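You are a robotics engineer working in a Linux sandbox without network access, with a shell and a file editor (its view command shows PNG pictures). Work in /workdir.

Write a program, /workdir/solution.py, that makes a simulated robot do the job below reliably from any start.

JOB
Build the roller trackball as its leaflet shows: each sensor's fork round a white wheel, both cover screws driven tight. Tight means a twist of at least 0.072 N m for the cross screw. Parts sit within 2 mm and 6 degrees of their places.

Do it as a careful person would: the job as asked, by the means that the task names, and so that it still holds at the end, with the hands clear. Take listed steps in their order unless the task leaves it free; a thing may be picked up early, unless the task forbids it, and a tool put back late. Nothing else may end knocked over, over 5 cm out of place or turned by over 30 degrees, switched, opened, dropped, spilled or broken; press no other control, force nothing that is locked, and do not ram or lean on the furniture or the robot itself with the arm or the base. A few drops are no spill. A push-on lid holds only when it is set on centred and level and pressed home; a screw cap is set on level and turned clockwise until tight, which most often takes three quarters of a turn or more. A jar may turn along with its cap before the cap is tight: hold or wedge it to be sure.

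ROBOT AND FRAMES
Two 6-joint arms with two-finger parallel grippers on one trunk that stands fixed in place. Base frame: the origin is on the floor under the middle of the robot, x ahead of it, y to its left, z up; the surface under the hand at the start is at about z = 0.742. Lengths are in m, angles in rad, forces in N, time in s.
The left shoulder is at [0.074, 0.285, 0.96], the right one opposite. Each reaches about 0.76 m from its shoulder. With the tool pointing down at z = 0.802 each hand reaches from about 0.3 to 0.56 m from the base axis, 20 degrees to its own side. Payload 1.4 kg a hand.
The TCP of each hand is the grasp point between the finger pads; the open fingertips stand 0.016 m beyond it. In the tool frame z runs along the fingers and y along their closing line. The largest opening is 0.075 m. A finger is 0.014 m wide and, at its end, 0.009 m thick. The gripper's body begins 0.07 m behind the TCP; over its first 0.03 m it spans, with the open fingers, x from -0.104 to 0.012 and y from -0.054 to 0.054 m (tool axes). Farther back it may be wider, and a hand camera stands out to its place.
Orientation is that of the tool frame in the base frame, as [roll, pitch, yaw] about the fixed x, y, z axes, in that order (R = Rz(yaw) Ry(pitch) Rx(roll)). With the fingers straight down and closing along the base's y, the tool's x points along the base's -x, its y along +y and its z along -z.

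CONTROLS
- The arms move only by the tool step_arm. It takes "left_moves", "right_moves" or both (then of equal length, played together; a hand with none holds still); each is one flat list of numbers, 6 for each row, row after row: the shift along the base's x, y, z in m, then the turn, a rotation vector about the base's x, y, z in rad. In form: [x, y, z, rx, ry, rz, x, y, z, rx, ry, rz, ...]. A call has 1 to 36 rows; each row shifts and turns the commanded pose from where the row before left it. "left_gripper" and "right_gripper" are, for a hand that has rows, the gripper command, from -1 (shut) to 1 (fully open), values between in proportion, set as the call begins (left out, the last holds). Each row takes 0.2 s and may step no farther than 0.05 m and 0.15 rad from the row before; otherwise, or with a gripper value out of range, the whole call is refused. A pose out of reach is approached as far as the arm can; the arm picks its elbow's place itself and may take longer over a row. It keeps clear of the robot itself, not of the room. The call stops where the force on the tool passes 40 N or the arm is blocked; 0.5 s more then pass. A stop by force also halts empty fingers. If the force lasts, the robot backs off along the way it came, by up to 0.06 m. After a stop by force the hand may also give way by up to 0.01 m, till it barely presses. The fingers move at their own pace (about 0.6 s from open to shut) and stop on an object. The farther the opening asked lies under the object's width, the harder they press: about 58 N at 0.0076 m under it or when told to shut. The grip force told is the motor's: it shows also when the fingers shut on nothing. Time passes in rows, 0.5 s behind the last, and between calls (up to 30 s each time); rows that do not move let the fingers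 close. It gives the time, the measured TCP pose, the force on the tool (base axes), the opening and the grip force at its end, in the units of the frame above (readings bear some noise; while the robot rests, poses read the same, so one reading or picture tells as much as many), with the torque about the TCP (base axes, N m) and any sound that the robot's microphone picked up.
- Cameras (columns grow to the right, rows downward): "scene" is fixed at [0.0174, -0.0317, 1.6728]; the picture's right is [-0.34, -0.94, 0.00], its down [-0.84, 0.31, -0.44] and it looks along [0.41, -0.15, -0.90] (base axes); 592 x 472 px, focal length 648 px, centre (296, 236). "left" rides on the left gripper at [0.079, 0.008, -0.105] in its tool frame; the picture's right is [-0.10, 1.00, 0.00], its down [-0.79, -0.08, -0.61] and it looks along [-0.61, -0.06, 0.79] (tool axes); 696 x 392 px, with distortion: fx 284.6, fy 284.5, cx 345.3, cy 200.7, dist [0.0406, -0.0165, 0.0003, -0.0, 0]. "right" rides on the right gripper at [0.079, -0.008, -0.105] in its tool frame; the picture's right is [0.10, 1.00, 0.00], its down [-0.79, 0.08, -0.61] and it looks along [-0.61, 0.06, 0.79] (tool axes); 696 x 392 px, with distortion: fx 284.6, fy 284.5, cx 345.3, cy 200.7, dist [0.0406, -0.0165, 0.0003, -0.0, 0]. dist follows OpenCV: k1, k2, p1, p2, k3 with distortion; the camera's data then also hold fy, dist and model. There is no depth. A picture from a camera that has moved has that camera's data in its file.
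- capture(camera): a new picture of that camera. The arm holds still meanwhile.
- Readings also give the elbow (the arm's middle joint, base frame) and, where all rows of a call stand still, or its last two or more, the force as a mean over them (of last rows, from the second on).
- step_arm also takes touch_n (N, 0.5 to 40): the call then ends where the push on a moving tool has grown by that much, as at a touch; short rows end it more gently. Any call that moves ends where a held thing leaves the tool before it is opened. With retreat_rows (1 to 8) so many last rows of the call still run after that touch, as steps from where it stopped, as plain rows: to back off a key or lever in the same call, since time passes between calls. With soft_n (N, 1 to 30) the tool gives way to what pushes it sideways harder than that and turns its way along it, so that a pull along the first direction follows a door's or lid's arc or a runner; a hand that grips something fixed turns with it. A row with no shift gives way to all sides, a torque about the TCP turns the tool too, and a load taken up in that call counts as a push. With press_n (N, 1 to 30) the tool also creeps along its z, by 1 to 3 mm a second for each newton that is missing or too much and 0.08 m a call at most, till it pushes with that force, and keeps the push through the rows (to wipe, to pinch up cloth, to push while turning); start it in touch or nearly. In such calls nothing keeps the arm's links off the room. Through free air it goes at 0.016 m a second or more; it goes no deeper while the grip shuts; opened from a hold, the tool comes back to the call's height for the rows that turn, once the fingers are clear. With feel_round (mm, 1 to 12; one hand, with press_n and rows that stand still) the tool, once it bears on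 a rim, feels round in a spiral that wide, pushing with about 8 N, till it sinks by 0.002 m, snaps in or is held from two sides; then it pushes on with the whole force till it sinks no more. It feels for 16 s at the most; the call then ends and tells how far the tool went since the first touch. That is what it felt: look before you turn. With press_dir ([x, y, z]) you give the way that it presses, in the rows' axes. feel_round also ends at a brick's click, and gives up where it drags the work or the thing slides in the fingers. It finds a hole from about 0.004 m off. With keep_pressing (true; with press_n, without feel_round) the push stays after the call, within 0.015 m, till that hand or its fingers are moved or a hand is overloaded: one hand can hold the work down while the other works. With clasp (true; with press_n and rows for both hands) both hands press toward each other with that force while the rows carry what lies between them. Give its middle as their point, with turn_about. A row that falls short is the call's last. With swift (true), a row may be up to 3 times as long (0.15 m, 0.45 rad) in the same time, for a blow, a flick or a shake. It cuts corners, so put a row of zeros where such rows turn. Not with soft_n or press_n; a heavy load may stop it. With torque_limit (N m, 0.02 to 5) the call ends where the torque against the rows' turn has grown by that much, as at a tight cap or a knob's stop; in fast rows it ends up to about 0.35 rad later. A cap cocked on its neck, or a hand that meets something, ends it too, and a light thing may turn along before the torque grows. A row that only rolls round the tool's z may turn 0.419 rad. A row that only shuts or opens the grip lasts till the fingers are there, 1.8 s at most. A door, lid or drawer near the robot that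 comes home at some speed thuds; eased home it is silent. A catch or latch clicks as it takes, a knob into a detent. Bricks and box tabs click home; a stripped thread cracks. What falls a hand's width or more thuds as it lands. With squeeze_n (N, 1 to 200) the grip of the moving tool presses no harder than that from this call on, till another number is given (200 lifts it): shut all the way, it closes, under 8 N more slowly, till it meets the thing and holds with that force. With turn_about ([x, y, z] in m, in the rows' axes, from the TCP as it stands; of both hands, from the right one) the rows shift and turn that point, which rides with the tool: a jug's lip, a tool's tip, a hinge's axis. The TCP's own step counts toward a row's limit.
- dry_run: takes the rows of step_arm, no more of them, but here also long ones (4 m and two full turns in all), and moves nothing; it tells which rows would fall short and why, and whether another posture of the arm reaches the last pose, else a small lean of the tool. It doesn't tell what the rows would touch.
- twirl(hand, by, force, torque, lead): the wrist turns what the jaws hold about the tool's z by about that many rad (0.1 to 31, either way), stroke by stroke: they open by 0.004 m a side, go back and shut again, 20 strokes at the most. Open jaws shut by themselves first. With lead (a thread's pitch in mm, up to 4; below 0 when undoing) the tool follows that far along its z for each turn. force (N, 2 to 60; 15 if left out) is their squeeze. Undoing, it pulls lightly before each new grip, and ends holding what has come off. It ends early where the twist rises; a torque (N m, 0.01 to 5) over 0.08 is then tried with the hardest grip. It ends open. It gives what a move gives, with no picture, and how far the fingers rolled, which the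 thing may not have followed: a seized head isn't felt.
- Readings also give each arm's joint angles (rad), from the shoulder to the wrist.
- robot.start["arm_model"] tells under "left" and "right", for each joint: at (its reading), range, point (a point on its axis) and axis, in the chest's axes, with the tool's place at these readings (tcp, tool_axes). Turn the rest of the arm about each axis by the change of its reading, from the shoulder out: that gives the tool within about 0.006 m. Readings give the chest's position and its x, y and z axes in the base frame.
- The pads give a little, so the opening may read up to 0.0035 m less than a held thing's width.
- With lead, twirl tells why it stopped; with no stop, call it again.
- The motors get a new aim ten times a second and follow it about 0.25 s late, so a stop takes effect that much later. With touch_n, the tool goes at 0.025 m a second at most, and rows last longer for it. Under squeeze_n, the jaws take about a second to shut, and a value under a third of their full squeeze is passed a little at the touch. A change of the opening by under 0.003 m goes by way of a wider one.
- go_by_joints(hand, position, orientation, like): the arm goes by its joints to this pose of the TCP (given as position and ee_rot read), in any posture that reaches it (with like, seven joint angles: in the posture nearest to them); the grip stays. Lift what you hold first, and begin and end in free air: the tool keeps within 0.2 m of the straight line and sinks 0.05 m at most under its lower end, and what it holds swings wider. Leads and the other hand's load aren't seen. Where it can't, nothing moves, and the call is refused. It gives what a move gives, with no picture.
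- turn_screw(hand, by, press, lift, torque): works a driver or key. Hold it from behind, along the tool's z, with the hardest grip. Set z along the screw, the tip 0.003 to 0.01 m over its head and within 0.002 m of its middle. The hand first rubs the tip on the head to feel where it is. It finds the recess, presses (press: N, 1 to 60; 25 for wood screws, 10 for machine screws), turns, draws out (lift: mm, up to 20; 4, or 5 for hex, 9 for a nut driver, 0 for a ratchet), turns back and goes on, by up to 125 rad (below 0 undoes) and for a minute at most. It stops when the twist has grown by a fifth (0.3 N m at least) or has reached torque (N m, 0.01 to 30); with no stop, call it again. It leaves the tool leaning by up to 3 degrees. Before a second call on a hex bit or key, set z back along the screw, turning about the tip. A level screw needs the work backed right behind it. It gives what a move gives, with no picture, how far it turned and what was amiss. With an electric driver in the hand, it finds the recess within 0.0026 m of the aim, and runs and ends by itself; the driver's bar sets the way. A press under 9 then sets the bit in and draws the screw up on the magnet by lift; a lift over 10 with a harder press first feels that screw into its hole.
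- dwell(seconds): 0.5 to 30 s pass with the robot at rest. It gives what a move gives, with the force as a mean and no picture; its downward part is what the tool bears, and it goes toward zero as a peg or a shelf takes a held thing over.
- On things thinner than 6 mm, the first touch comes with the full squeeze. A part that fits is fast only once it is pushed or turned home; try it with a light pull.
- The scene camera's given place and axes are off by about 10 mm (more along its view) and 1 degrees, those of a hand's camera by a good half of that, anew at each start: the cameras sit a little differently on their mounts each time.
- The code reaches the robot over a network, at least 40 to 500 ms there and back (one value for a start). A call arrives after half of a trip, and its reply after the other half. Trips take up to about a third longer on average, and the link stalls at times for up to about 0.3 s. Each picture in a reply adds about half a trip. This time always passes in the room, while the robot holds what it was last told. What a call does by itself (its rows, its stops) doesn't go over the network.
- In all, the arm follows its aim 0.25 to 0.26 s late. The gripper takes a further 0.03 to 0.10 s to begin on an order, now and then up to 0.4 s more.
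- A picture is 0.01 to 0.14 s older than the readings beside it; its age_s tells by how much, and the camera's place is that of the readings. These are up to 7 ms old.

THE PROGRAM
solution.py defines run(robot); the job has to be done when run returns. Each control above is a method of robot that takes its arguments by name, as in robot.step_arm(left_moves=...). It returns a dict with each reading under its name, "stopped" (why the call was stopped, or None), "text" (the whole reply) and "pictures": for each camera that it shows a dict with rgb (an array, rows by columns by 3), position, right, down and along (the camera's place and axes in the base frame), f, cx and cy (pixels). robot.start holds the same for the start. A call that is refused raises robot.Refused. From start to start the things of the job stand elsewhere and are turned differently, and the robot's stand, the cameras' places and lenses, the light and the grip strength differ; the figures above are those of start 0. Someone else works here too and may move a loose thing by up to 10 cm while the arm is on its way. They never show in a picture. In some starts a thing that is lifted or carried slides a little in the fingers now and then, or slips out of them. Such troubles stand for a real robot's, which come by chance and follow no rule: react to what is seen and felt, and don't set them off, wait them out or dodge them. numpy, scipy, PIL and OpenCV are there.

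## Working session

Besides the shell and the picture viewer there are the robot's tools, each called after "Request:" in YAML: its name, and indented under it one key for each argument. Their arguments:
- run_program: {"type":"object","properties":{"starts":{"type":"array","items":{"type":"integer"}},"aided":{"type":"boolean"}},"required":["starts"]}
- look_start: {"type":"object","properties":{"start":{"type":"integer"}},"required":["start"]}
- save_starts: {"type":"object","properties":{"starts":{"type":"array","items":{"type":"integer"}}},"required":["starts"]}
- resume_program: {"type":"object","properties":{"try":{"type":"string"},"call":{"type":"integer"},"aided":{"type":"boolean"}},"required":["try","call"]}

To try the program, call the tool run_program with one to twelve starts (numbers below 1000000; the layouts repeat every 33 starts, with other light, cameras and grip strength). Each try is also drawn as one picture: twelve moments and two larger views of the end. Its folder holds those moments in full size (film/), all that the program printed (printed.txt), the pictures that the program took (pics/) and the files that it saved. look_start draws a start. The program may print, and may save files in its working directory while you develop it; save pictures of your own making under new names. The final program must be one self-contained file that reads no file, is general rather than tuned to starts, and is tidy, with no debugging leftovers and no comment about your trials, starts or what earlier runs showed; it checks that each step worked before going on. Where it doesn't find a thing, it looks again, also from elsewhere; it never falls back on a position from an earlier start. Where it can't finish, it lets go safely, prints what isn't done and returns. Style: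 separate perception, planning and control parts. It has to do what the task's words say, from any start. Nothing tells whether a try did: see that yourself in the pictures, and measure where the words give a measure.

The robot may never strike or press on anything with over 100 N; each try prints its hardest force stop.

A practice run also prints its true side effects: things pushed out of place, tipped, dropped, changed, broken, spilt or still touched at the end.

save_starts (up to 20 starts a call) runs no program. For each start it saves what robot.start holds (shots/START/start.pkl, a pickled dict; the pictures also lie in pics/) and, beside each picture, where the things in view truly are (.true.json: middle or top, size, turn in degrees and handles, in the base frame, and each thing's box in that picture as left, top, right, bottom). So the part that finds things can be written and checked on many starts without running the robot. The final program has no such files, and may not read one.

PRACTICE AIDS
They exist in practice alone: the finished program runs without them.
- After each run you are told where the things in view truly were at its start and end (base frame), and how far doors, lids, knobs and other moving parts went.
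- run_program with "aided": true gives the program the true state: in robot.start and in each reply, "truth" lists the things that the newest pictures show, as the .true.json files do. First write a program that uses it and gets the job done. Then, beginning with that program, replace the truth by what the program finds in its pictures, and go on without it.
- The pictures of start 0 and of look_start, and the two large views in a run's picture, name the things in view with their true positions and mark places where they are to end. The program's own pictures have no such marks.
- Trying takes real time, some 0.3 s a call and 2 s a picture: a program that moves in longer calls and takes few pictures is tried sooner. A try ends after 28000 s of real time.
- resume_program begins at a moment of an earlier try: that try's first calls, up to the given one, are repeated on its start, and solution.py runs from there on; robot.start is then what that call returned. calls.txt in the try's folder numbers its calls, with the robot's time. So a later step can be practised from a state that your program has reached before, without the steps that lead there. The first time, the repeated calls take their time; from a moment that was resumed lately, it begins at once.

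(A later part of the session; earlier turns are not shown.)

Request:
run_program:
  starts: [297,300,303,307,309,313,315,318,321,323,326,329]

```text
start 297: the program ran to its end; ended at 1726 s after 866 calls; force stops 0; side effects: none; picture: runs/053_start297/film.png
truly, at the start (base frame, m): trackball housing middle [0.252, -0.121, 0.762], turned -170.0 degrees; encoder roller middle [0.455, 0.003, 0.76], turned -85.0 degrees; encoder roller middle [0.46, -0.048, 0.76], turned -85.0 degrees; brass idler roller middle [0.459, -0.099, 0.76], turned -85.0 degrees; optical fork sensor middle [0.405, -0.294, 0.756], turned -95.0 degrees; optical fork sensor middle [0.455, -0.341, 0.756], turned 134.0 degrees; red ball middle [0.501, -0.164, 0.775], turned 95.0 degrees; trackball cover middle [0.275, -0.279, 0.757], turned -102.0 degrees; cross screw middle [0.435, -0.148, 0.758], turned 95.0 degrees; cross screw middle [0.439, -0.19, 0.758], turned 95.0 degrees; white trackball middle [0.348, -0.402, 0.76], turned 75.0 degrees; yellow parts tray middle [0.348, -0.402, 0.75], turned 75.0 degrees; blue plug middle [0.298, 0.131, 0.748], turned -90.0 degrees; yellow plug middle [0.343, 0.131, 0.748], turned -90.0 degrees; red plug middle [0.253, 0.131, 0.748], turned -90.0 degrees; green plug middle [0.208, 0.131, 0.748], turned -90.0 degrees
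truly, at the end (base frame, m): trackball housing middle [0.346, -0.135, 0.762], turned 99.0 degrees; red ball middle [0.346, -0.135, 0.78], turned 92.0 degrees; trackball cover middle [0.346, -0.134, 0.779], turned -81.0 degrees; cross screw middle [0.38, -0.088, 0.78], turned 82.0 degrees; cross screw middle [0.312, -0.181, 0.78], turned 43.0 degrees; white trackball middle [0.348, -0.402, 0.76], turned 75.0 degrees; yellow parts tray middle [0.348, -0.402, 0.75], turned 75.0 degrees; red plug middle [0.253, 0.131, 0.748], turned -90.0 degrees; blue plug middle [0.298, 0.131, 0.748], turned -90.0 degrees; green plug middle [0.208, 0.131, 0.748], turned -90.0 degrees; yellow plug middle [0.343, 0.131, 0.748], turned -90.0 degrees; roller rest middle [0.47, -0.089, 0.751], turned -84.0 degrees; blue screwdriver middle [0.287, -0.006, 0.757], turned -8.0 degrees; wiring chart middle [0.669, 0.325, 0.875], turned -90.0 degrees
The trackball is built.

start 300: the program ran to its end; ended at 2049 s after 926 calls; force stops 0; side effects: none; picture: runs/053_start300/film.png
truly, at the start (base frame, m): trackball housing middle [0.227, -0.023, 0.762], turned 165.0 degrees; encoder roller middle [0.418, 0.128, 0.76], turned -88.0 degrees; encoder roller middle [0.42, 0.077, 0.76], turned -88.0 degrees; brass idler roller middle [0.416, 0.026, 0.76], turned -88.0 degrees; optical fork sensor middle [0.431, -0.201, 0.756], turned 50.0 degrees; optical fork sensor middle [0.331, -0.058, 0.756], turned 172.0 degrees; red ball middle [0.455, -0.041, 0.775], turned 92.0 degrees; trackball cover middle [0.261, -0.181, 0.757], turned -106.0 degrees; cross screw middle [0.39, -0.021, 0.758], turned 92.0 degrees; cross screw middle [0.392, -0.063, 0.758],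 turned 92.0 degrees; blue screwdriver middle [0.247, 0.123, 0.757], turned 9.0 degrees; white trackball middle [0.333, -0.315, 0.76], turned 58.0 degrees; yellow parts tray middle [0.333, -0.315, 0.75], turned 58.0 degrees; yellow plug middle [0.293, 0.231, 0.748], turned -90.0 degrees; blue plug middle [0.248, 0.231, 0.748], turned -90.0 degrees; roller rest middle [0.428, 0.036, 0.751], turned -88.0 degrees
truly, at the end (base frame, m): trackball housing middle [0.283, -0.013, 0.762], turned -151.0 degrees; red ball middle [0.283, -0.013, 0.78], turned 135.0 degrees; trackball cover middle [0.283, -0.013, 0.779], turned -151.0 degrees; cross screw middle [0.227, 0.002, 0.78], turned 40.0 degrees; cross screw middle [0.339, -0.029, 0.78], turned 75.0 degrees; white trackball middle [0.333, -0.315, 0.76], turned 58.0 degrees; yellow parts tray middle [0.333, -0.315, 0.75], turned 58.0 degrees; blue plug middle [0.248, 0.231, 0.748], turned -90.0 degrees; red plug middle [0.203, 0.231, 0.748], turned -90.0 degrees; yellow plug middle [0.293, 0.231, 0.748], turned -90.0 degrees; green plug middle [0.158, 0.231, 0.748], turned -90.0 degrees; blue screwdriver middle [0.245, 0.124, 0.757], turned 8.0 degrees; wiring chart middle [0.619, 0.425, 0.875], turned -90.0 degrees
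The trackball is built.

start 303: the program ran to its end; ended at 2256 s after 1184 calls; force stops 0; side effects: none; picture: runs/053_start303/film.png
truly, at the start (base frame, m): trackball housing middle [0.336, -0.006, 0.762], turned -96.0 degrees; encoder roller middle [0.522, 0.118, 0.76], turned -97.0 degrees; encoder roller middle [0.516, 0.067, 0.76], turned -97.0 degrees; brass idler roller middle [0.505, 0.017, 0.76], turned -96.0 degrees; optical fork sensor middle [0.597, -0.134, 0.756], turned 19.0 degrees; optical fork sensor middle [0.479, -0.245, 0.756], turned 92.0 degrees; red ball middle [0.533, -0.055, 0.775], turned 84.0 degrees; trackball cover middle [0.321, -0.186, 0.757], turned -177.0 degrees; cross screw middle [0.472, -0.026, 0.758], turned 84.0 degrees; cross screw middle [0.467, -0.067, 0.758], turned 84.0 degrees; blue screwdriver middle [0.331, 0.139, 0.757], turned 16.0 degrees; white trackball middle [0.33, -0.322, 0.76], turned 107.0 degrees; yellow parts tray middle [0.33, -0.322, 0.75], turned 107.0 degrees; green plug middle [0.258, 0.231, 0.748], turned -90.0 degrees; red plug middle [0.303, 0.231, 0.748], turned -90.0 degrees; blue plug middle [0.348, 0.231, 0.748], turned -90.0 degrees
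truly, at the end (base frame, m): trackball housing middle [0.342, -0.032, 0.762], turned -7.0 degrees; red ball middle [0.342, -0.032, 0.78], turned 36.0 degrees; trackball cover middle [0.343, -0.032, 0.779], turned 173.0 degrees; cross screw middle [0.307, 0.014, 0.78], turned -14.0 degrees; cross screw middle [0.378, -0.078, 0.78], turned 130.0 degrees; white trackball middle [0.33, -0.322, 0.76], turned 107.0 degrees; yellow parts tray middle [0.33, -0.322, 0.75], turned 107.0 degrees; green plug middle [0.258, 0.231, 0.748], turned -90.0 degrees; red plug middle [0.303, 0.231, 0.748], turned -90.0 degrees; blue plug middle [0.348, 0.231, 0.748], turned -90.0 degrees; yellow plug middle [0.393, 0.231, 0.748], turned -90.0 degrees; blue screwdriver middle [0.33, 0.138, 0.757], turned 15.0 degrees
put the screws in: right hand out of reach, approached as far as the arm can: row 7 (row 7: the arm would meet the other arm; short by 0.004 m and 0.0 rad)
drive the screws tight: the screwdriver has slid in the jaws
The trackball is built.

start 307: the program ran to its end; ended at 1582 s after 887 calls; force stops 0; side effects: none; picture: runs/053_start307/film.png
truly, at the start (base frame, m): trackball housing middle [0.298, -0.096, 0.762], turned 95.0 degrees; encoder roller middle [0.482, -0.014, 0.76], turned -96.0 degrees; encoder roller middle [0.477, -0.065, 0.76], turned -96.0 degrees; brass idler roller middle [0.466, -0.115, 0.76], turned -96.0 degrees; optical fork sensor middle [0.45, -0.265, 0.756], turned 101.0 degrees; optical fork sensor middle [0.425, -0.338, 0.756], turned -49.0 degrees; red ball middle [0.495, -0.187, 0.775], turned 84.0 degrees; trackball cover middle [0.288, -0.243, 0.757], turned -92.0 degrees; cross screw middle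 [0.434, -0.159, 0.758], turned 84.0 degrees; cross screw middle [0.43, -0.201, 0.758], turned 84.0 degrees; blue screwdriver middle [0.284, 0.043, 0.757], turned -8.0 degrees; white trackball middle [0.287, -0.387, 0.76], turned 77.0 degrees; yellow parts tray middle [0.287, -0.387, 0.75], turned 77.0 degrees; red plug middle [0.253, 0.181, 0.748], turned -90.0 degrees; blue plug middle [0.298, 0.181, 0.748], turned -90.0 degrees; yellow plug middle [0.343, 0.181, 0.748], turned -90.0 degrees
truly, at the end (base frame, m): trackball housing middle [0.336, -0.082, 0.762], turned 3.0 degrees; red ball middle [0.337, -0.082, 0.779], turned 78.0 degrees; trackball cover middle [0.337, -0.083, 0.779], turned -177.0 degrees; cross screw middle [0.38, -0.121, 0.78], turned 75.0 degrees; cross screw middle [0.293, -0.044, 0.78], turned 86.0 degrees; white trackball middle [0.287, -0.387, 0.76], turned 77.0 degrees; yellow parts tray middle [0.287, -0.387, 0.75], turned 77.0 degrees; red plug middle [0.253, 0.181, 0.748], turned -90.0 degrees; blue plug middle [0.298, 0.181, 0.748], turned -90.0 degrees; yellow plug middle [0.343, 0.181, 0.748], turned -90.0 degrees; roller rest middle [0.48, -0.107, 0.751], turned -96.0 degrees; blue screwdriver middle [0.286, 0.044, 0.757], turned -8.0 degrees; wiring chart middle [0.669, 0.375, 0.875], turned -90.0 degrees
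The trackball is built.

start 309: the program ran to its end; ended at 1606 s after 875 calls; force stops 0; side effects: none; picture: runs/053_start309/film.png
truly, at the start (base frame, m): trackball housing middle [0.265, -0.109, 0.762], turned -91.0 degrees; encoder roller middle [0.404, -0.046, 0.76], turned -90.0 degrees; encoder roller middle [0.404, -0.097, 0.76], turned -90.0 degrees; brass idler roller middle [0.398, -0.148, 0.76], turned -90.0 degrees; optical fork sensor middle [0.3, -0.289, 0.756], turned -68.0 degrees; optical fork sensor middle [0.312, -0.348, 0.756], turned -19.0 degrees; red ball middle [0.434, -0.216, 0.775], turned 90.0 degrees; trackball cover middle [0.206, -0.267, 0.757], turned 78.0 degrees; cross screw middle [0.37, -0.194, 0.758], turned 90.0 degrees; cross screw middle [0.37, -0.236, 0.758], turned 90.0 degrees; blue screwdriver middle [0.287, 0.033, 0.757], turned 9.0 degrees; white trackball middle [0.314, -0.417, 0.76], turned 123.0 degrees; yellow parts tray middle [0.314, -0.417, 0.75], turned 123.0 degrees; blue plug middle [0.248, 0.131, 0.748], turned -90.0 degrees; yellow plug middle [0.293, 0.131, 0.748], turned -90.0 degrees; red plug middle [0.203, 0.131, 0.748], turned -90.0 degrees
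truly, at the end (base frame, m): trackball housing middle [0.268, -0.102, 0.762], turned -137.0 degrees; red ball middle [0.268, -0.102, 0.78], turned 138.0 degrees; trackball cover middle [0.268, -0.102, 0.779], turned 43.0 degrees; cross screw middle [0.21, -0.1, 0.78], turned 56.0 degrees; cross screw middle [0.326, -0.103, 0.78], turned 81.0 degrees; white trackball middle [0.314, -0.417, 0.76], turned 123.0 degrees; yellow parts tray middle [0.314, -0.417, 0.75], turned 123.0 degrees; roller rest middle [0.41, -0.138, 0.751], turned -90.0 degrees; blue plug middle [0.248, 0.131, 0.748], turned -90.0 degrees; yellow plug middle [0.293, 0.131, 0.748], turned -90.0 degrees; red plug middle [0.203, 0.131, 0.748], turned -90.0 degrees; wiring chart middle [0.619, 0.325, 0.875], turned -90.0 degrees; trackball leaflet middle [0.616, -0.183, 0.875], turned -95.0 degrees; blue screwdriver middle [0.288, 0.033, 0.757], turned 9.0 degrees
put the cover on: the cover is not where it was expected
The trackball is built.

start 313: the program ran to its end; ended at 1232 s after 618 calls; force stops 0; side effects: none; picture: runs/053_start313/film.png
truly, at the start (base frame, m): trackball housing middle [0.253, -0.01, 0.762], turned 2.0 degrees; encoder roller middle [0.461, 0.095, 0.76], turned -88.0 degrees; encoder roller middle [0.463, 0.044, 0.76], turned -88.0 degrees; brass idler roller middle [0.459, -0.007, 0.76], turned -88.0 degrees; optical fork sensor middle [0.412, 0.154, 0.756], turned 46.0 degrees; optical fork sensor middle [0.188, -0.134, 0.756], turned -34.0 degrees; red ball middle [0.497, -0.074, 0.775], turned 92.0 degrees; trackball cover middle [0.32, -0.191, 0.757], turned -87.0 degrees; cross screw middle [0.432, -0.054, 0.758], turned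 92.0 degrees; cross screw middle [0.434, -0.096, 0.758], turned 92.0 degrees; blue screwdriver middle [0.283, 0.11, 0.757], turned 16.0 degrees; blue plug middle [0.298, 0.231, 0.748], turned -90.0 degrees; yellow plug middle [0.343, 0.231, 0.748], turned -90.0 degrees; red plug middle [0.253, 0.231, 0.748], turned -90.0 degrees; green plug middle [0.208, 0.231, 0.748], turned -90.0 degrees; roller rest middle [0.47, 0.003, 0.751], turned -88.0 degrees
truly, at the end (base frame, m): trackball housing middle [0.329, -0.045, 0.762], turned -13.0 degrees; encoder roller middle [0.304, -0.045, 0.76], turned 167.0 degrees; encoder roller middle [0.34, -0.022, 0.76], turned -103.0 degrees; optical fork sensor middle [0.364, -0.014, 0.762], turned -13.0 degrees; optical fork sensor middle [0.286, -0.062, 0.762], turned 77.0 degrees; red ball middle [0.329, -0.045, 0.779], turned 115.0 degrees; trackball cover middle [0.294, -0.062, 0.785], turned -41.0 degrees; cross screw middle [0.432, -0.054, 0.758], turned 92.0 degrees; cross screw middle [0.434, -0.096, 0.758], turned 92.0 degrees; white trackball middle [0.349, -0.298, 0.76], turned 101.0 degrees; yellow parts tray middle [0.349, -0.298, 0.75], turned 101.0 degrees; red plug middle [0.253, 0.231, 0.748], turned -90.0 degrees; blue plug middle [0.298, 0.231, 0.748], turned -90.0 degrees; green plug middle [0.208, 0.231, 0.748], turned -90.0 degrees; yellow plug middle [0.343, 0.231, 0.748], turned -90.0 degrees; blue screwdriver middle [0.283, 0.11, 0.757], turned 16.0 degrees
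put the cover on: the housing is not where it was expected
put the cover on: the housing is not where it was expected
put the cover on: the housing is not where it was expected
put the cover on: the housing is not where it was expected
put the cover on: the housing is not where it was expected
put the cover on: the housing is not where it was expected
put the cover on: the housing is not where it was expected
put the cover on: the housing is not where it was expected
put the cover on: the housing is not where it was expected
put the cover on: the housing is not where it was expected
Not done: put the cover on; put the screws in; drive the screws tight; put the screwdriver back; take the hands clear.

start 315: the program ran to its end; ended at 1955 s after 954 calls; force stops 0; side effects: none; picture: runs/053_start315/film.png
truly, at the start (base frame, m): trackball housing middle [0.313, -0.021, 0.762], turned -112.0 degrees; encoder roller middle [0.529, 0.117, 0.76], turned -87.0 degrees; encoder roller middle [0.532, 0.066, 0.76], turned -87.0 degrees; brass idler roller middle [0.528, 0.015, 0.76], turned -87.0 degrees; optical fork sensor middle [0.531, -0.197, 0.756], turned 153.0 degrees; optical fork sensor middle [0.431, -0.326, 0.756], turned -177.0 degrees; red ball middle [0.568, -0.051, 0.775], turned 93.0 degrees; trackball cover middle [0.376, -0.171, 0.757], turned -84.0 degrees; cross screw middle [0.503, -0.032, 0.758], turned 93.0 degrees; cross screw middle [0.505, -0.074, 0.758], turned 93.0 degrees; blue screwdriver middle [0.362, 0.126, 0.757], turned -9.0 degrees; red plug middle [0.303, 0.231, 0.748], turned -90.0 degrees; blue plug middle [0.348, 0.231, 0.748], turned -90.0 degrees; green plug middle [0.258, 0.231, 0.748],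 turned -90.0 degrees; yellow plug middle [0.393, 0.231, 0.748], turned -90.0 degrees; white trackball middle [0.27, -0.309, 0.76], turned 96.0 degrees
truly, at the end (base frame, m): trackball housing middle [0.361, -0.037, 0.762], turned 5.0 degrees; red ball middle [0.361, -0.037, 0.78], turned 79.0 degrees; trackball cover middle [0.362, -0.037, 0.779], turned 5.0 degrees; cross screw middle [0.317, 0.0, 0.78], turned -25.0 degrees; cross screw middle [0.406, -0.075, 0.78], turned 146.0 degrees; white trackball middle [0.27, -0.309, 0.76], turned 96.0 degrees; yellow parts tray middle [0.27, -0.309, 0.75], turned 96.0 degrees; green plug middle [0.258, 0.231, 0.748], turned -90.0 degrees; red plug middle [0.303, 0.231, 0.748], turned -90.0 degrees; blue plug middle [0.348, 0.231, 0.748], turned -90.0 degrees; yellow plug middle [0.393, 0.231, 0.748], turned -90.0 degrees; blue screwdriver middle [0.362, 0.128, 0.757], turned -9.0 degrees
put the cover on: the housing is not where it was expected
put the screws in: right hand out of reach, approached as far as the arm can: row 7 (row 7: the arm would meet the other arm; short by 0.005 m and 0.0 rad)
The trackball is built.

start 318: the program ran to its end; ended at 1983 s after 956 calls; force stops 0; side effects: none; picture: runs/053_start318/film.png
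truly, at the start (base frame, m): trackball housing middle [0.304, -0.028, 0.762], turned 156.0 degrees; encoder roller middle [0.461, 0.099, 0.76], turned -87.0 degrees; encoder roller middle [0.463, 0.048, 0.76], turned -87.0 degrees; brass idler roller middle [0.46, -0.003, 0.76], turned -87.0 degrees; optical fork sensor middle [0.542, 0.194, 0.756], turned -127.0 degrees; optical fork sensor middle [0.533, -0.15, 0.756], turned 170.0 degrees; red ball middle [0.5, -0.069, 0.775], turned 93.0 degrees; trackball cover middle [0.317, -0.182, 0.757], turned -89.0 degrees; cross screw middle [0.435, -0.051, 0.758], turned 93.0 degrees; cross screw middle [0.437, -0.093, 0.758], turned 93.0 degrees; blue screwdriver middle [0.296, 0.106, 0.757], turned -7.0 degrees; blue plug middle [0.298, 0.231, 0.748], turned -90.0 degrees; yellow plug middle [0.343, 0.231, 0.748], turned -90.0 degrees; red plug middle [0.253, 0.231, 0.748], turned -90.0 degrees; green plug middle [0.208, 0.231, 0.748], turned -90.0 degrees; roller rest middle [0.472, 0.007, 0.751], turned -87.0 degrees
truly, at the end (base frame, m): trackball housing middle [0.339, -0.038, 0.762], turned 5.0 degrees; red ball middle [0.339, -0.038, 0.78], turned 62.0 degrees; trackball cover middle [0.339, -0.038, 0.779], turned 5.0 degrees; cross screw middle [0.384, -0.075, 0.78], turned 133.0 degrees; cross screw middle [0.294, -0.001, 0.78], turned 89.0 degrees; white trackball middle [0.374, -0.34, 0.76], turned 118.0 degrees; yellow parts tray middle [0.374, -0.34, 0.75], turned 118.0 degrees; red plug middle [0.253, 0.231, 0.748], turned -90.0 degrees; green plug middle [0.208, 0.231, 0.748], turned -90.0 degrees; blue plug middle [0.298, 0.231, 0.748], turned -90.0 degrees; yellow plug middle [0.343, 0.231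, 0.748], turned -90.0 degrees; blue screwdriver middle [0.298, 0.107, 0.757], turned -7.0 degrees; wiring chart middle [0.669, 0.425, 0.875], turned -90.0 degrees
The trackball is built.

start 321: the program ran to its end; ended at 493 s after 265 calls; force stops 0; side effects: none; picture: runs/053_start321/film.png
truly, at the start (base frame, m): trackball housing middle [0.226, -0.097, 0.762], turned 22.0 degrees; encoder roller middle [0.43, 0.076, 0.76], turned -90.0 degrees; encoder roller middle [0.43, 0.025, 0.76], turned -90.0 degrees; brass idler roller middle [0.425, -0.026, 0.76], turned -90.0 degrees; optical fork sensor middle [0.214, -0.256, 0.756], turned -109.0 degrees; optical fork sensor middle [0.428, -0.166, 0.756], turned -171.0 degrees; red ball middle [0.461, -0.094, 0.775], turned 90.0 degrees; trackball cover middle [0.365, -0.302, 0.757], turned 138.0 degrees; cross screw middle [0.397, -0.072, 0.758], turned 90.0 degrees; cross screw middle [0.397, -0.114, 0.758], turned 90.0 degrees; white trackball middle [0.181, -0.373, 0.76], turned 70.0 degrees; yellow parts tray middle [0.181, -0.373, 0.75], turned 70.0 degrees; yellow plug middle [0.293, 0.181, 0.748], turned -90.0 degrees; blue plug middle [0.248, 0.181, 0.748], turned -90.0 degrees; red plug middle [0.203, 0.181, 0.748], turned -90.0 degrees; wiring chart middle [0.619, 0.375, 0.875], turned -90.0 degrees
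truly, at the end (base frame, m): trackball housing middle [0.318, -0.16, 0.762], turned 37.0 degrees; encoder roller middle [0.302, -0.179, 0.76], turned -141.0 degrees; encoder roller middle [0.308, -0.137, 0.76], turned -52.0 degrees; brass idler roller middle [0.342, -0.163, 0.76], turned -7.0 degrees; optical fork sensor middle [0.237, -0.263, 0.75], turned -109.0 degrees; optical fork sensor middle [0.304, -0.204, 0.762], turned 128.0 degrees; red ball middle [0.461, -0.094, 0.775], turned 91.0 degrees; trackball cover middle [0.365, -0.302, 0.757], turned 138.0 degrees; cross screw middle [0.397, -0.072, 0.758], turned 90.0 degrees; cross screw middle [0.397, -0.114, 0.758], turned 90.0 degrees; white trackball middle [0.181, -0.373, 0.76], turned 70.0 degrees; yellow parts tray middle [0.181, -0.373, 0.75], turned 70.0 degrees; blue plug middle [0.248, 0.181, 0.748], turned -90.0 degrees; yellow plug middle [0.293, 0.181, 0.748], turned -90.0 degrees; red plug middle [0.203, 0.181, 0.748], turned -90.0 degrees; wiring chart middle [0.619, 0.375, 0.875], turned -90.0 degrees
fit the sensors: stopped in row 12 (right hand): the held thing left the tool; the commanded pose is now the measured one
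fit the sensors: cannot find the sensor 2
fit the sensors: there is no room or reach to move the sensor 2
fit the sensors: there is no room or reach to move the sensor 2
fit the sensors: there is no room or reach to move the sensor 2
fit the sensors: there is no room or reach to move the sensor 2
fit the sensors: there is no room or reach to move the sensor 2
fit the sensors: there is no room or reach to move the sensor 2
fit the sensors: there is no room or reach to move the sensor 2
fit the sensors: there is no room or reach to move the sensor 2
Not done: fit the sensors; set the ball in; put the cover on; put the screws in; drive the screws tight; put the screwdriver back; take the hands clear.

start 323: the program ran to its end; ended at 1915 s after 991 calls; force stops 0; side effects: none; picture: runs/053_start323/film.png
truly, at the start (base frame, m): trackball housing middle [0.261, -0.007, 0.762], turned 98.0 degrees; encoder roller middle [0.479, 0.061, 0.76], turned -92.0 degrees; encoder roller middle [0.477, 0.01, 0.76], turned -92.0 degrees; brass idler roller middle [0.469, -0.04, 0.76], turned -92.0 degrees; optical fork sensor middle [0.365, -0.02, 0.756], turned 21.0 degrees; optical fork sensor middle [0.48, -0.331, 0.756], turned 106.0 degrees; red ball middle [0.502, -0.11, 0.775], turned 88.0 degrees; trackball cover middle [0.292, -0.179, 0.757], turned -93.0 degrees; cross screw middle [0.439, -0.086, 0.758], turned 88.0 degrees; cross screw middle [0.437, -0.128, 0.758], turned 88.0 degrees; blue screwdriver middle [0.285, 0.136, 0.757], turned 1.0 degrees; red plug middle [0.253, 0.231, 0.748], turned -90.0 degrees; blue plug middle [0.298, 0.231, 0.748], turned -90.0 degrees; green plug middle [0.208, 0.231, 0.748], turned -90.0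 degrees; white trackball middle [0.37, -0.302, 0.76], turned 124.0 degrees; yellow plug middle [0.343, 0.231, 0.748], turned -90.0 degrees
truly, at the end (base frame, m): trackball housing middle [0.265, -0.02, 0.762], turned -157.0 degrees; red ball middle [0.265, -0.02, 0.78], turned -171.0 degrees; trackball cover middle [0.265, -0.02, 0.779], turned -157.0 degrees; cross screw middle [0.212, 0.001, 0.78], turned 19.0 degrees; cross screw middle [0.319, -0.042, 0.78], turned 60.0 degrees; white trackball middle [0.37, -0.302, 0.76], turned 124.0 degrees; yellow parts tray middle [0.37, -0.302, 0.75], turned 124.0 degrees; red plug middle [0.253, 0.231, 0.748], turned -90.0 degrees; green plug middle [0.208, 0.231, 0.748], turned -90.0 degrees; blue plug middle [0.298, 0.231, 0.748], turned -90.0 degrees; yellow plug middle [0.343, 0.231, 0.748], turned -90.0 degrees; blue screwdriver middle [0.284, 0.135, 0.757], turned 1.0 degrees; wiring chart middle [0.669, 0.425, 0.875], turned -90.0 degrees; roller rest middle [0.481, -0.031, 0.751], turned -92.0 degrees
fit the encoder rollers: left hand out of reach, approached as far as the arm can: row 1 (row 1: the arm would meet the other arm; short by 0.005 m and 0.035 rad)
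The trackball is built.

start 326: the program ran to its end; ended at 1967 s after 1068 calls; force stops 0; side effects: none; picture: runs/053_start326/film.png
truly, at the start (base frame, m): trackball housing middle [0.341, -0.011, 0.762], turned 82.0 degrees; encoder roller middle [0.527, 0.167, 0.76], turned -90.0 degrees; encoder roller middle [0.527, 0.116, 0.76], turned -90.0 degrees; brass idler roller middle [0.521, 0.065, 0.76], turned -90.0 degrees; optical fork sensor middle [0.524, -0.204, 0.756], turned 140.0 degrees; optical fork sensor middle [0.498, -0.327, 0.756], turned -174.0 degrees; red ball middle [0.556, -0.004, 0.775], turned 90.0 degrees; trackball cover middle [0.391, -0.159, 0.757], turned 174.0 degrees; cross screw middle [0.492, 0.019, 0.758], turned 90.0 degrees; cross screw middle [0.492, -0.023, 0.758], turned 90.0 degrees; white trackball middle [0.287, -0.242, 0.76], turned 90.0 degrees; yellow parts tray middle [0.287, -0.242, 0.75], turned 90.0 degrees; green plug middle [0.258, 0.231, 0.748], turned -90.0 degrees; red plug middle [0.303, 0.231, 0.748], turned -90.0 degrees; blue plug middle [0.348, 0.231, 0.748], turned -90.0 degrees; yellow plug middle [0.393, 0.231, 0.748], turned -90.0 degrees
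truly, at the end (base frame, m): trackball housing middle [0.347, -0.019, 0.762], turned 7.0 degrees; red ball middle [0.347, -0.019, 0.78], turned 39.0 degrees; trackball cover middle [0.347, -0.019, 0.779], turned -173.0 degrees; cross screw middle [0.302, 0.017, 0.78], turned -106.0 degrees; cross screw middle [0.393, -0.055, 0.78], turned 170.0 degrees; white trackball middle [0.287, -0.242, 0.76], turned 90.0 degrees; yellow parts tray middle [0.287, -0.242, 0.75], turned 90.0 degrees; green plug middle [0.258, 0.231, 0.748], turned -90.0 degrees; red plug middle [0.303, 0.231, 0.748], turned -90.0 degrees; blue plug middle [0.348, 0.231, 0.748], turned -90.0 degrees; yellow plug middle [0.393, 0.231, 0.748], turned -90.0 degrees; blue screwdriver middle [0.357, 0.081, 0.754], turned -3.0 degrees
drive the screws tight: stopped in row 12 (left hand): the held thing left the tool; the commanded pose is now the measured one
drive the screws tight: the jaws did not close on the screwdriver as expected
drive the screws tight: the jaws did not close on the screwdriver as expected
drive the screws tight: the jaws did not close on the screwdriver as expected
drive the screws tight: the jaws did not close on the screwdriver as expected
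drive the screws tight: the jaws did not close on the screwdriver as expected
The trackball is built.

start 329: the program ran to its end; ended at 2077 s after 1128 calls; force stops 0; side effects: none; picture: runs/053_start329/film.png
truly, at the start (base frame, m): trackball housing middle [0.335, -0.034, 0.762], turned -84.0 degrees; encoder roller middle [0.507, 0.117, 0.76], turned -84.0 degrees; encoder roller middle [0.512, 0.067, 0.76], turned -84.0 degrees; brass idler roller middle [0.512, 0.015, 0.76], turned -84.0 degrees; optical fork sensor middle [0.479, -0.148, 0.756], turned -16.0 degrees; optical fork sensor middle [0.257, -0.153, 0.756], turned -109.0 degrees; red ball middle [0.555, -0.049, 0.775], turned 96.0 degrees; trackball cover middle [0.35, -0.198, 0.757], turned -92.0 degrees; cross screw middle [0.489, -0.034, 0.758], turned 96.0 degrees; cross screw middle [0.493, -0.076, 0.758], turned 96.0 degrees; blue screwdriver middle [0.337, 0.07, 0.757], turned -2.0 degrees; green plug middle [0.258, 0.231, 0.748], turned -90.0 degrees; red plug middle [0.303, 0.231, 0.748], turned -90.0 degrees; white trackball middle [0.368, -0.312, 0.76], turned 97.0 degrees; blue plug middle [0.348, 0.231, 0.748], turned -90.0 degrees; yellow parts tray middle [0.368, -0.312, 0.75], turned 97.0 degrees
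truly, at the end (base frame, m): trackball housing middle [0.356, -0.053, 0.762], turned -9.0 degrees; red ball middle [0.356, -0.053, 0.779], turned 60.0 degrees; trackball cover middle [0.356, -0.053, 0.779], turned -9.0 degrees; cross screw middle [0.39, -0.101, 0.78], turned 171.0 degrees; cross screw middle [0.323, -0.006, 0.78], turned 160.0 degrees; white trackball middle [0.368, -0.312, 0.76], turned 97.0 degrees; yellow parts tray middle [0.368, -0.312, 0.75], turned 97.0 degrees; green plug middle [0.258, 0.231, 0.748], turned -90.0 degrees; red plug middle [0.303, 0.231, 0.748], turned -90.0 degrees; blue plug middle [0.348, 0.231, 0.748], turned -90.0 degrees; yellow plug middle [0.393, 0.231, 0.748], turned -90.0 degrees; blue screwdriver middle [0.337, 0.067, 0.757], turned -4.0 degrees
drive the screws tight: the screwdriver has slid in the jaws
The trackball is built.
```

View /workdir/runs/053_start313/film.png

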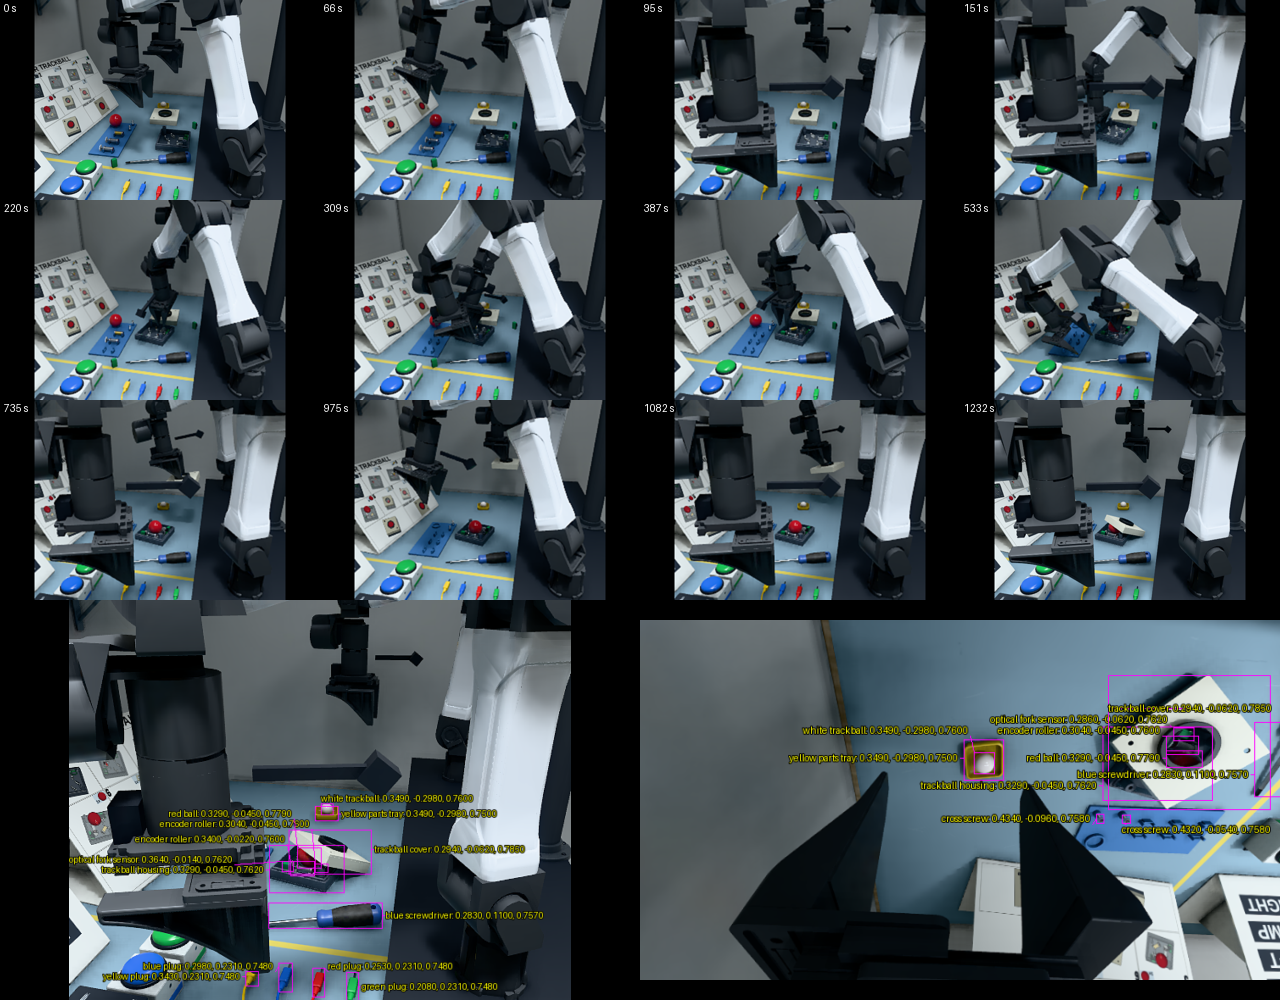

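```bash
cd /workdir; ls runs/053_start313/pics/*.png | sed 's/.*\///;s/.png//' | tr '\n' ' '; echo; sed -n 237,345p src/j_handle.py
```

```text
000_left 000_right 000_scene 006_right 009_right 013_right 016_right 020_right 023_right 029_left 033_left 036_left 043_right 050_left 056_right 061_right 065_right 068_right 076_right 079_right 085_right 092_left 094_left 100_left 106_left 107_right 109_left 110_right 118_left 119_right 125_left 127_left 134_left 140_left 141_right 143_left 144_right 152_left 153_right 159_right 161_right 170_right 175_right 176_left 179_right 180_left 188_right 189_left 194_left 197_left 201_left 206_left 207_right 210_left 211_right 220_left 221_right 226_right 229_right 235_right 243_right 244_right 247_right 249_right 256_right 263_right 264_left 266_right 267_left 275_right 276_left 281_right 284_right 288_right 293_right 294_left 296_right 297_left 305_right 306_left 311_right 313_right 319_right 322_right 325_right 328_right 331_right 334_right 338_right 341_right 348_left 351_left 354_left 360_right 363_right 366_right 369_right 372_right 376_right 379_right 384_left 387_left 390_left 396_right 401_right 404_right 407_right 410_right 413_right 417_right 422_left 425_left 428_left 433_right 439_right 442_right 445_right 448_right 451_right 454_right 461_left 464_left 468_left 473_right 478_right 482_right 485_right 488_right 491_right 494_right 499_left 502_left 505_left 511_right 516_right 519_right 522_right 525_right 528_right 531_right 536_left 539_left 542_left 548_right 553_right 556_right 559_right 562_right 565_right 568_right 576_left 579_left 582_left 587_right 593_right 596_right 599_right 602_right 605_right 608_right 613_left 616_left 619_left 624_right 630_right 633_right 636_right 639_right 642_right 645_right 650_left 653_left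 656_left 662_right 
    def watch_housing(self, arms, hidden=False):
        """Pictures of the housing from some arms; one of them has to show it, unless the cover hides it."""
        housing = self.things["housing"]
        views = [self.look(arm, housing) for arm in arms]
        if not hidden and not any(housing in view.seen for view in views):
            raise Missing(housing)
        return views

    def align(self, arms, fresh):
        """Measures where the thing that the first of some arms holds is over the housing."""
        thing = arms[0].held()
        own, *others = self.watch_housing(arms, hidden=thing.shape is COVER and not fresh)
        if fresh or thing.shape is not SCREW:
            self.check_held(own, thing, fresh)
        for view in others:
            self.world.cross_check(view, thing)

    def check_seats(self, arms, parts):
        """Looks whether some parts sit in their seats; one that does not seem to is taken as lost."""
        views = self.watch_housing(arms, hidden=parts[0].shape is COVER)
        for part in parts:
            looks = [(self.world.match(view, part, self.IN_SEAT / 2), self.world.match(view, part, self.IN_SEAT * 3), view) for view in views]
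            near, far, view = max(looks, key=lambda look: look[1].count)
            seen, seated = apply(far.frame, part.shape.corners), apply(inverse(view.camera()) @ part.where(), part.shape.corners)
            aside = np.linalg.norm(np.cross(seen - seated, unit(seated)), axis=1).max()
            if far.count > 1.35 * near.count and far.share > max(0.5, 1.2 * near.share) and aside > 2.5 * MM:
                part.frame = inverse(part.carrier.where()) @ view.camera() @ far.frame
                raise Missing(part)
            shown = max(look[0].share for look in looks)
            if shown < 0.33 and part.shape is not SCREW:
                raise Missing(part)
            part.confirmed = shown > 0.56 and sum(look[0].count - 0.78 * look[1].count for look in looks) > 0

    def pass_over(self, thing, grip):
        """Hands a thing from one hand to the other in the air."""
        giver = self.use(thing.carrier)
        taker = self.arms[self.world.other(giver.hand).name]
        self.travel(giver, self.MEETING @ inverse(thing.frame))
        self.check_held(giver.view(), thing)
        offered = Thing(thing.name, thing.shape, thing.where())
        self.world.enrol(offered, self.OFFERED)

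        def approach(distance):
            return offered.where() @ grip.frame @ shift(z=-distance)

        self.travel(taker, approach(self.RUN_UPS[taker.name]), grip.opening)
        for distance in (0.45 * self.RUN_UPS[taker.name], 0, None):
            view = taker.view()
            self.world.age(view)
            fit = self.world.search(view, offered, self.world.doubt(view, offered), reach=8)
            if not self.world.observe(view, offered, fit.frame, least=0.35) and distance is not None:
                taker.slide(approach(self.RUN_UPS[taker.name]))
                raise Trouble(f"the {taker.name} hand does not see the {thing.name} where it is offered")
            if distance is not None:
                taker.slide(approach(distance + 8 * MM), approach(distance))
        taker.trim(approach(0), np.zeros(3), 60 * MM, 1 * MM)
        if not taker.grasp(grip):
            taker.slide(approach(self.RUN_UPS[taker.name]))
            raise Trouble(f"the jaws did not close on the {thing.name} as expected")
        giver.set_jaws(thing.grip.opening)
        thing.hold(taker.hand, grip, offered.where())
        giver.slide(giver.hand.where() @ shift(z=-self.RUN_UPS[giver.name]))
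        self.park(giver)
        self.check_held(taker.view(), thing, fresh=True)


class Fitting:
    """Lowers a held part into its seat in the housing."""

    # For each kind of part: the heights over its seat at which it meets the rim and from which it comes.
    ENTRIES = {ENCODER: (3.2, 30), IDLER: (3.2, 30), SENSOR: (10.4, 35), BALL: (1.5, 45), COVER: (3.2, 55), SCREW: (10.8, 40)}

    def __init__(self, handler, part, seat):
        self.handler, self.part, self.seat, self.housing = handler, part, seat, handler.things["housing"]
        self.arm = handler.use(part.carrier)
        self.rim, self.hover = np.array(self.ENTRIES[part.shape]) * MM

    def goal(self, height, aside=(0, 0, 0)):
        """The tool's pose with the part at a height over its seat, and aside of it in the seat's axes."""
        return shift(z=height) @ self.housing.where() @ self.seat @ pose(aside) @ inverse(self.part.frame)

    def tip(self):
        return apply(self.part.frame, [0, 0, self.part.shape.corners[:, 2].min()])

    def height(self):
        return (inverse(self.housing.where() @ self.seat) @ self.part.where())[2, 3]

    def run(self):
        handler, arm, part = self.handler, self.arm, self.part
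        handler.travel(arm, self.goal(self.hover), drop=self.hover + 8 * MM - part.grip.short)
        arms = handler.watchers(arm, self.tip(), self.hover)
        for attempt in range(7):
            part.entries += 1
            if self.enter(arms, spiral(attempt, 0.55 * MM)) and (part.grip.short or self.push_home()):
                handler.release(arm, part, self.housing)
                part.frame = part.seat = self.seat
                return handler.check_seats(arms, [part])
            arm.rise(self.hover - self.height())
            arm.resync()
        raise Trouble(f"the {part.name} does not go into its seat")

    def enter(self, arms, aside):
        """Brings the part down past the rim of its seat; returns whether it went in."""
        arm, rim, depth = self.arm, self.rim, min(self.rim - self.part.grip.short + 0.5 * MM, 4.5 * MM)
        size = np.ptp(self.part.shape.corners, axis=0)[:2].max() / 2
        aside = aside + [0, -0.4 * MM * (self.part.shape is SENSOR), 0]
        self.handler.align(arms, fresh=True)
        arm.slide(self.goal(rim + 8 * MM), arm.poised(self.goal(rim, aside), 3.5 * MM))
        self.handler.align(arms, fresh=False)
```

```bash
cd /workdir && python - <<'EOF'
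import cv2,numpy as np,glob
fs=['runs/053_start313/pics/'+n+'.png' for n in ('313_right','319_right','322_right','360_right','396_right','433_right')]
ims=[cv2.imread(f) for f in fs]
cv2.imwrite('tmp/v.png',np.vstack([np.hstack(ims[i:i+2]) for i in range(0,len(ims)-1,2)]))
EOF
grep -n "" runs/053_start313/calls.txt | sed -n 296,312p | cut -c1-110; ls runs/053_start321/pics/*.png | sed 's/.*\///;s/.png//' | tr '\n' ' '; sed -n 345,385p src/j_handle.py
```

```text
296:296 591.5 s dry_run
297:297 593.9 s step_arm
298:298 593.9 s capture
299:299 594.0 s dry_run
300:300 596.4 s step_arm
301:301 596.5 s capture
302:302 597.3 s go_by_joints
303:303 598.3 s step_arm
304:304 598.4 s dry_run
305:305 602.1 s step_arm
306:306 602.2 s dry_run
307:307 606.0 s step_arm
308:308 606.0 s capture
309:309 606.1 s dry_run
310:310 608.5 s step_arm
311:311 608.6 s capture
312:312 608.7 s dry_run
000_left 000_right 000_scene 005_right 009_right 012_right 016_right 020_right 023_right 029_left 033_left 036_left 043_right 046_right 050_right 054_right 057_right 064_right 068_right 074_right 080_left 083_left 087_left 093_left 094_right 097_left 098_right 110_left 111_right 117_right 119_right 127_right 133_right 134_left 136_right 137_left 147_right 148_left 154_right 156_right 163_right 169_right 170_left 172_right 173_left 179_right 180_left 186_right 188_right 194_right 201_right 202_left 204_right 205_left 227_right 228_left 235_right 237_right 248_right 251_right 254_right 257_right 261_right 264_right 267_right 270_right 277_left 280_left 284_left 289_right 297_right         self.handler.align(arms, fresh=False)
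        arm.trim(self.goal(rim, aside), self.tip(), size, 0.35 * MM, landing=True)
        arm.land(self.goal(rim, aside), self.tip(), depth, push=1.0 if depth > rim else 0.0)
        self.handler.world.loosen(self.housing, [0.7 * MM, 0.7 * MM, 0, 0, 0, 0.5 * DEG])
        return self.height() < max(rim - 0.45 * depth, 2.3 * MM)

    def push_home(self):
        """Presses the part down; a sensor leans on the back of its socket, to get past the low wall at the front."""
        arm = self.arm
        for lean in (2.5 * MM, 3.5 * MM, 4.5 * MM) if self.part.shape is SENSOR else (0,):
            if lean:
                arm.slide(self.goal(6.5 * MM + lean / 3, (0, lean, 0)), pace=2 * MM)
            back = lean / 2 * (self.housing.where() @ self.seat)[:3, 1]
            arm.slide(pose(back - (self.height() + 1 * MM) * UP) @ arm.hand.where(), pace=2 * MM, push=4.0)
            if self.height() < max(0.25 * self.rim, 2 * MM):
                return True
        return False


class Screwing:
    """Drives one screw with the held screwdriver, half a turn at a stroke, until the wrist's roll lags behind its command."""

    RECESS, PITCH, PRESS = 2.8 * MM, 0.8 * MM, 7.0
    FREE_LAG, TIGHT_LAG = 0.024, 0.016
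    STANDING, SEATED = SCREW_SEATS[0][2, 3], 48.1 * MM

    def __init__(self, handler, screw):
        self.handler, self.screw, self.driver = handler, screw, handler.things["screwdriver"]
        self.arm, self.tight, self.engaged = handler.arms["right"], False, True
        self.strokes, self.misses, self.stalls, self.lags = 0, 0, 0, []

    def tip(self):
        return apply(self.driver.frame, DRIVER_TIP)

    def offset(self):
        """Where the tip is, from the bottom of the screw's recess."""
        return apply(self.driver.where(), DRIVER_TIP) - self.screw.where()[:3, 3] + self.RECESS * UP

    def goal(self, height):
        """The tool's pose at the start of a stroke, with the tip at a height over the screw's head."""
        place = self.screw.where()[:3, 3] + spiral(self.misses, 0.9 * MM) + height * UP
```

View /workdir/tmp/v.png

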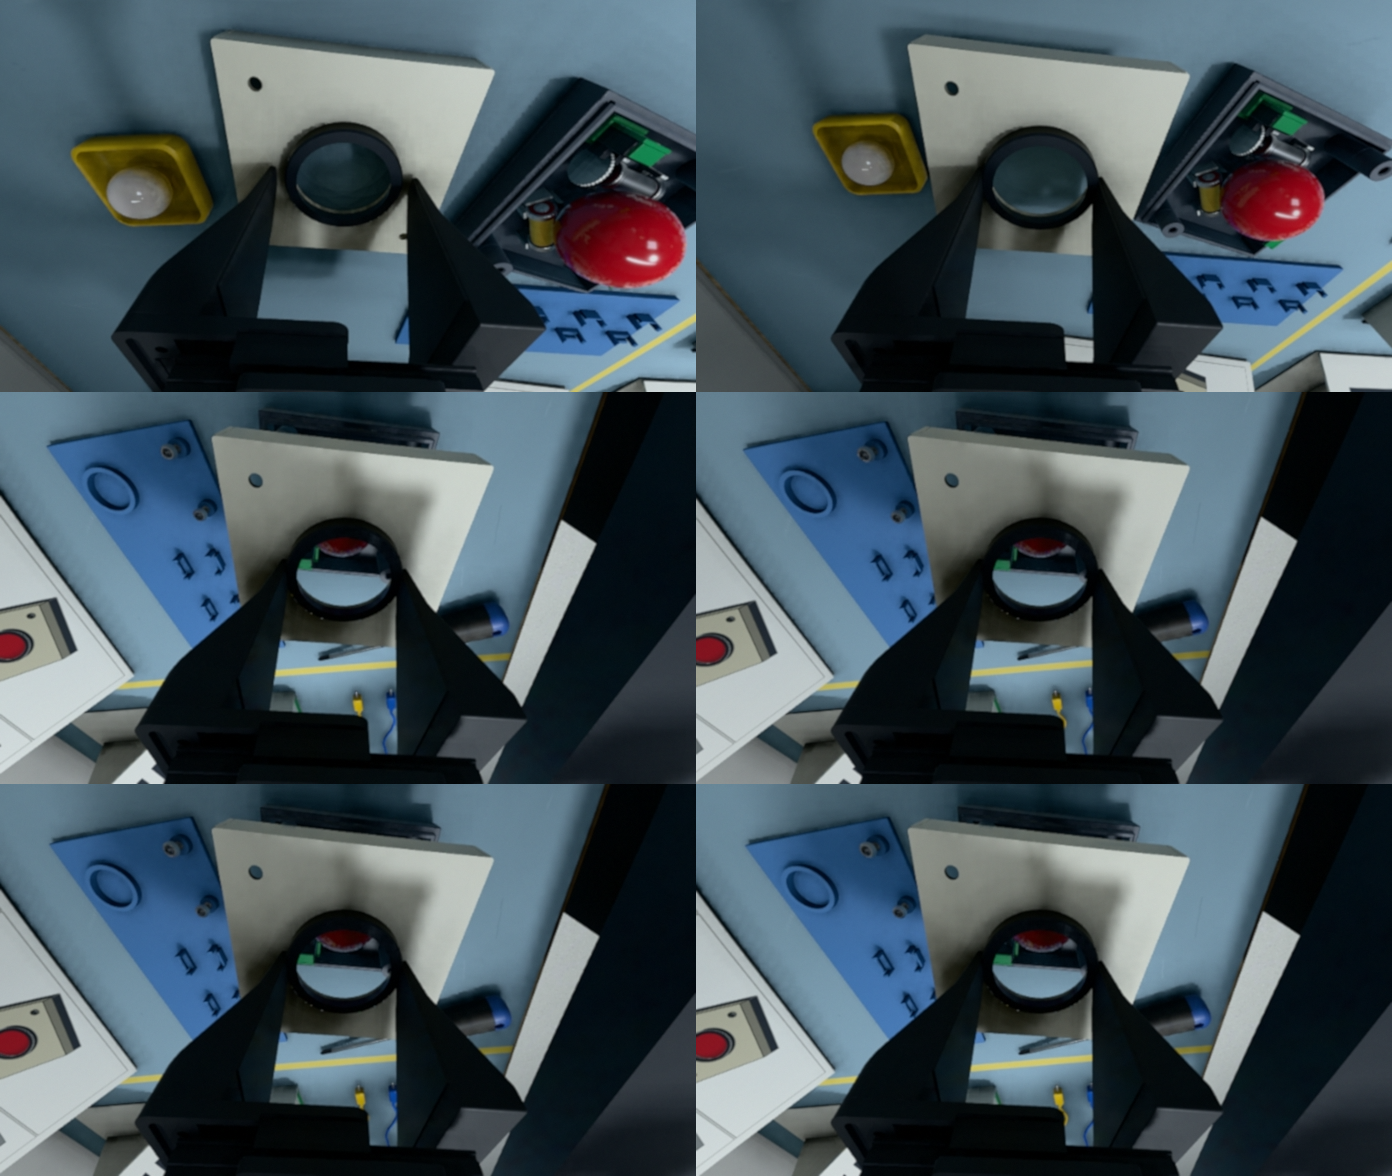

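View /workdir/runs/053_start321/film.png

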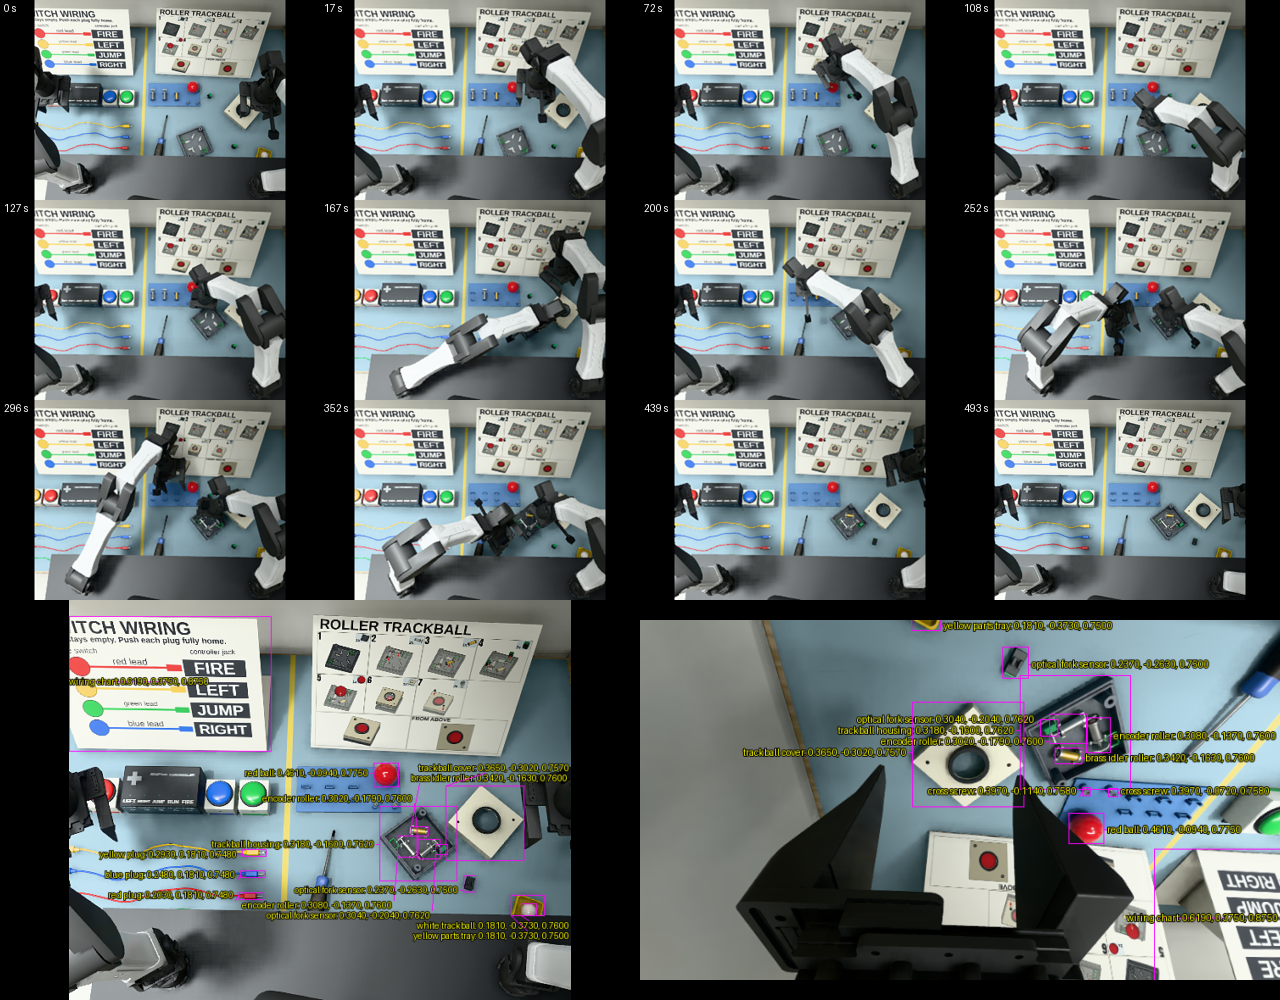

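Request:
save_starts:
  starts: [313,321,326]

```text
shots/313: start.pkl, pics/000_scene.true.json, pics/000_right.true.json, pics/000_left.true.json
shots/321: start.pkl, pics/000_scene.true.json, pics/000_right.true.json, pics/000_left.true.json
shots/326: start.pkl, pics/000_scene.true.json, pics/000_right.true.json, pics/000_left.true.json
```

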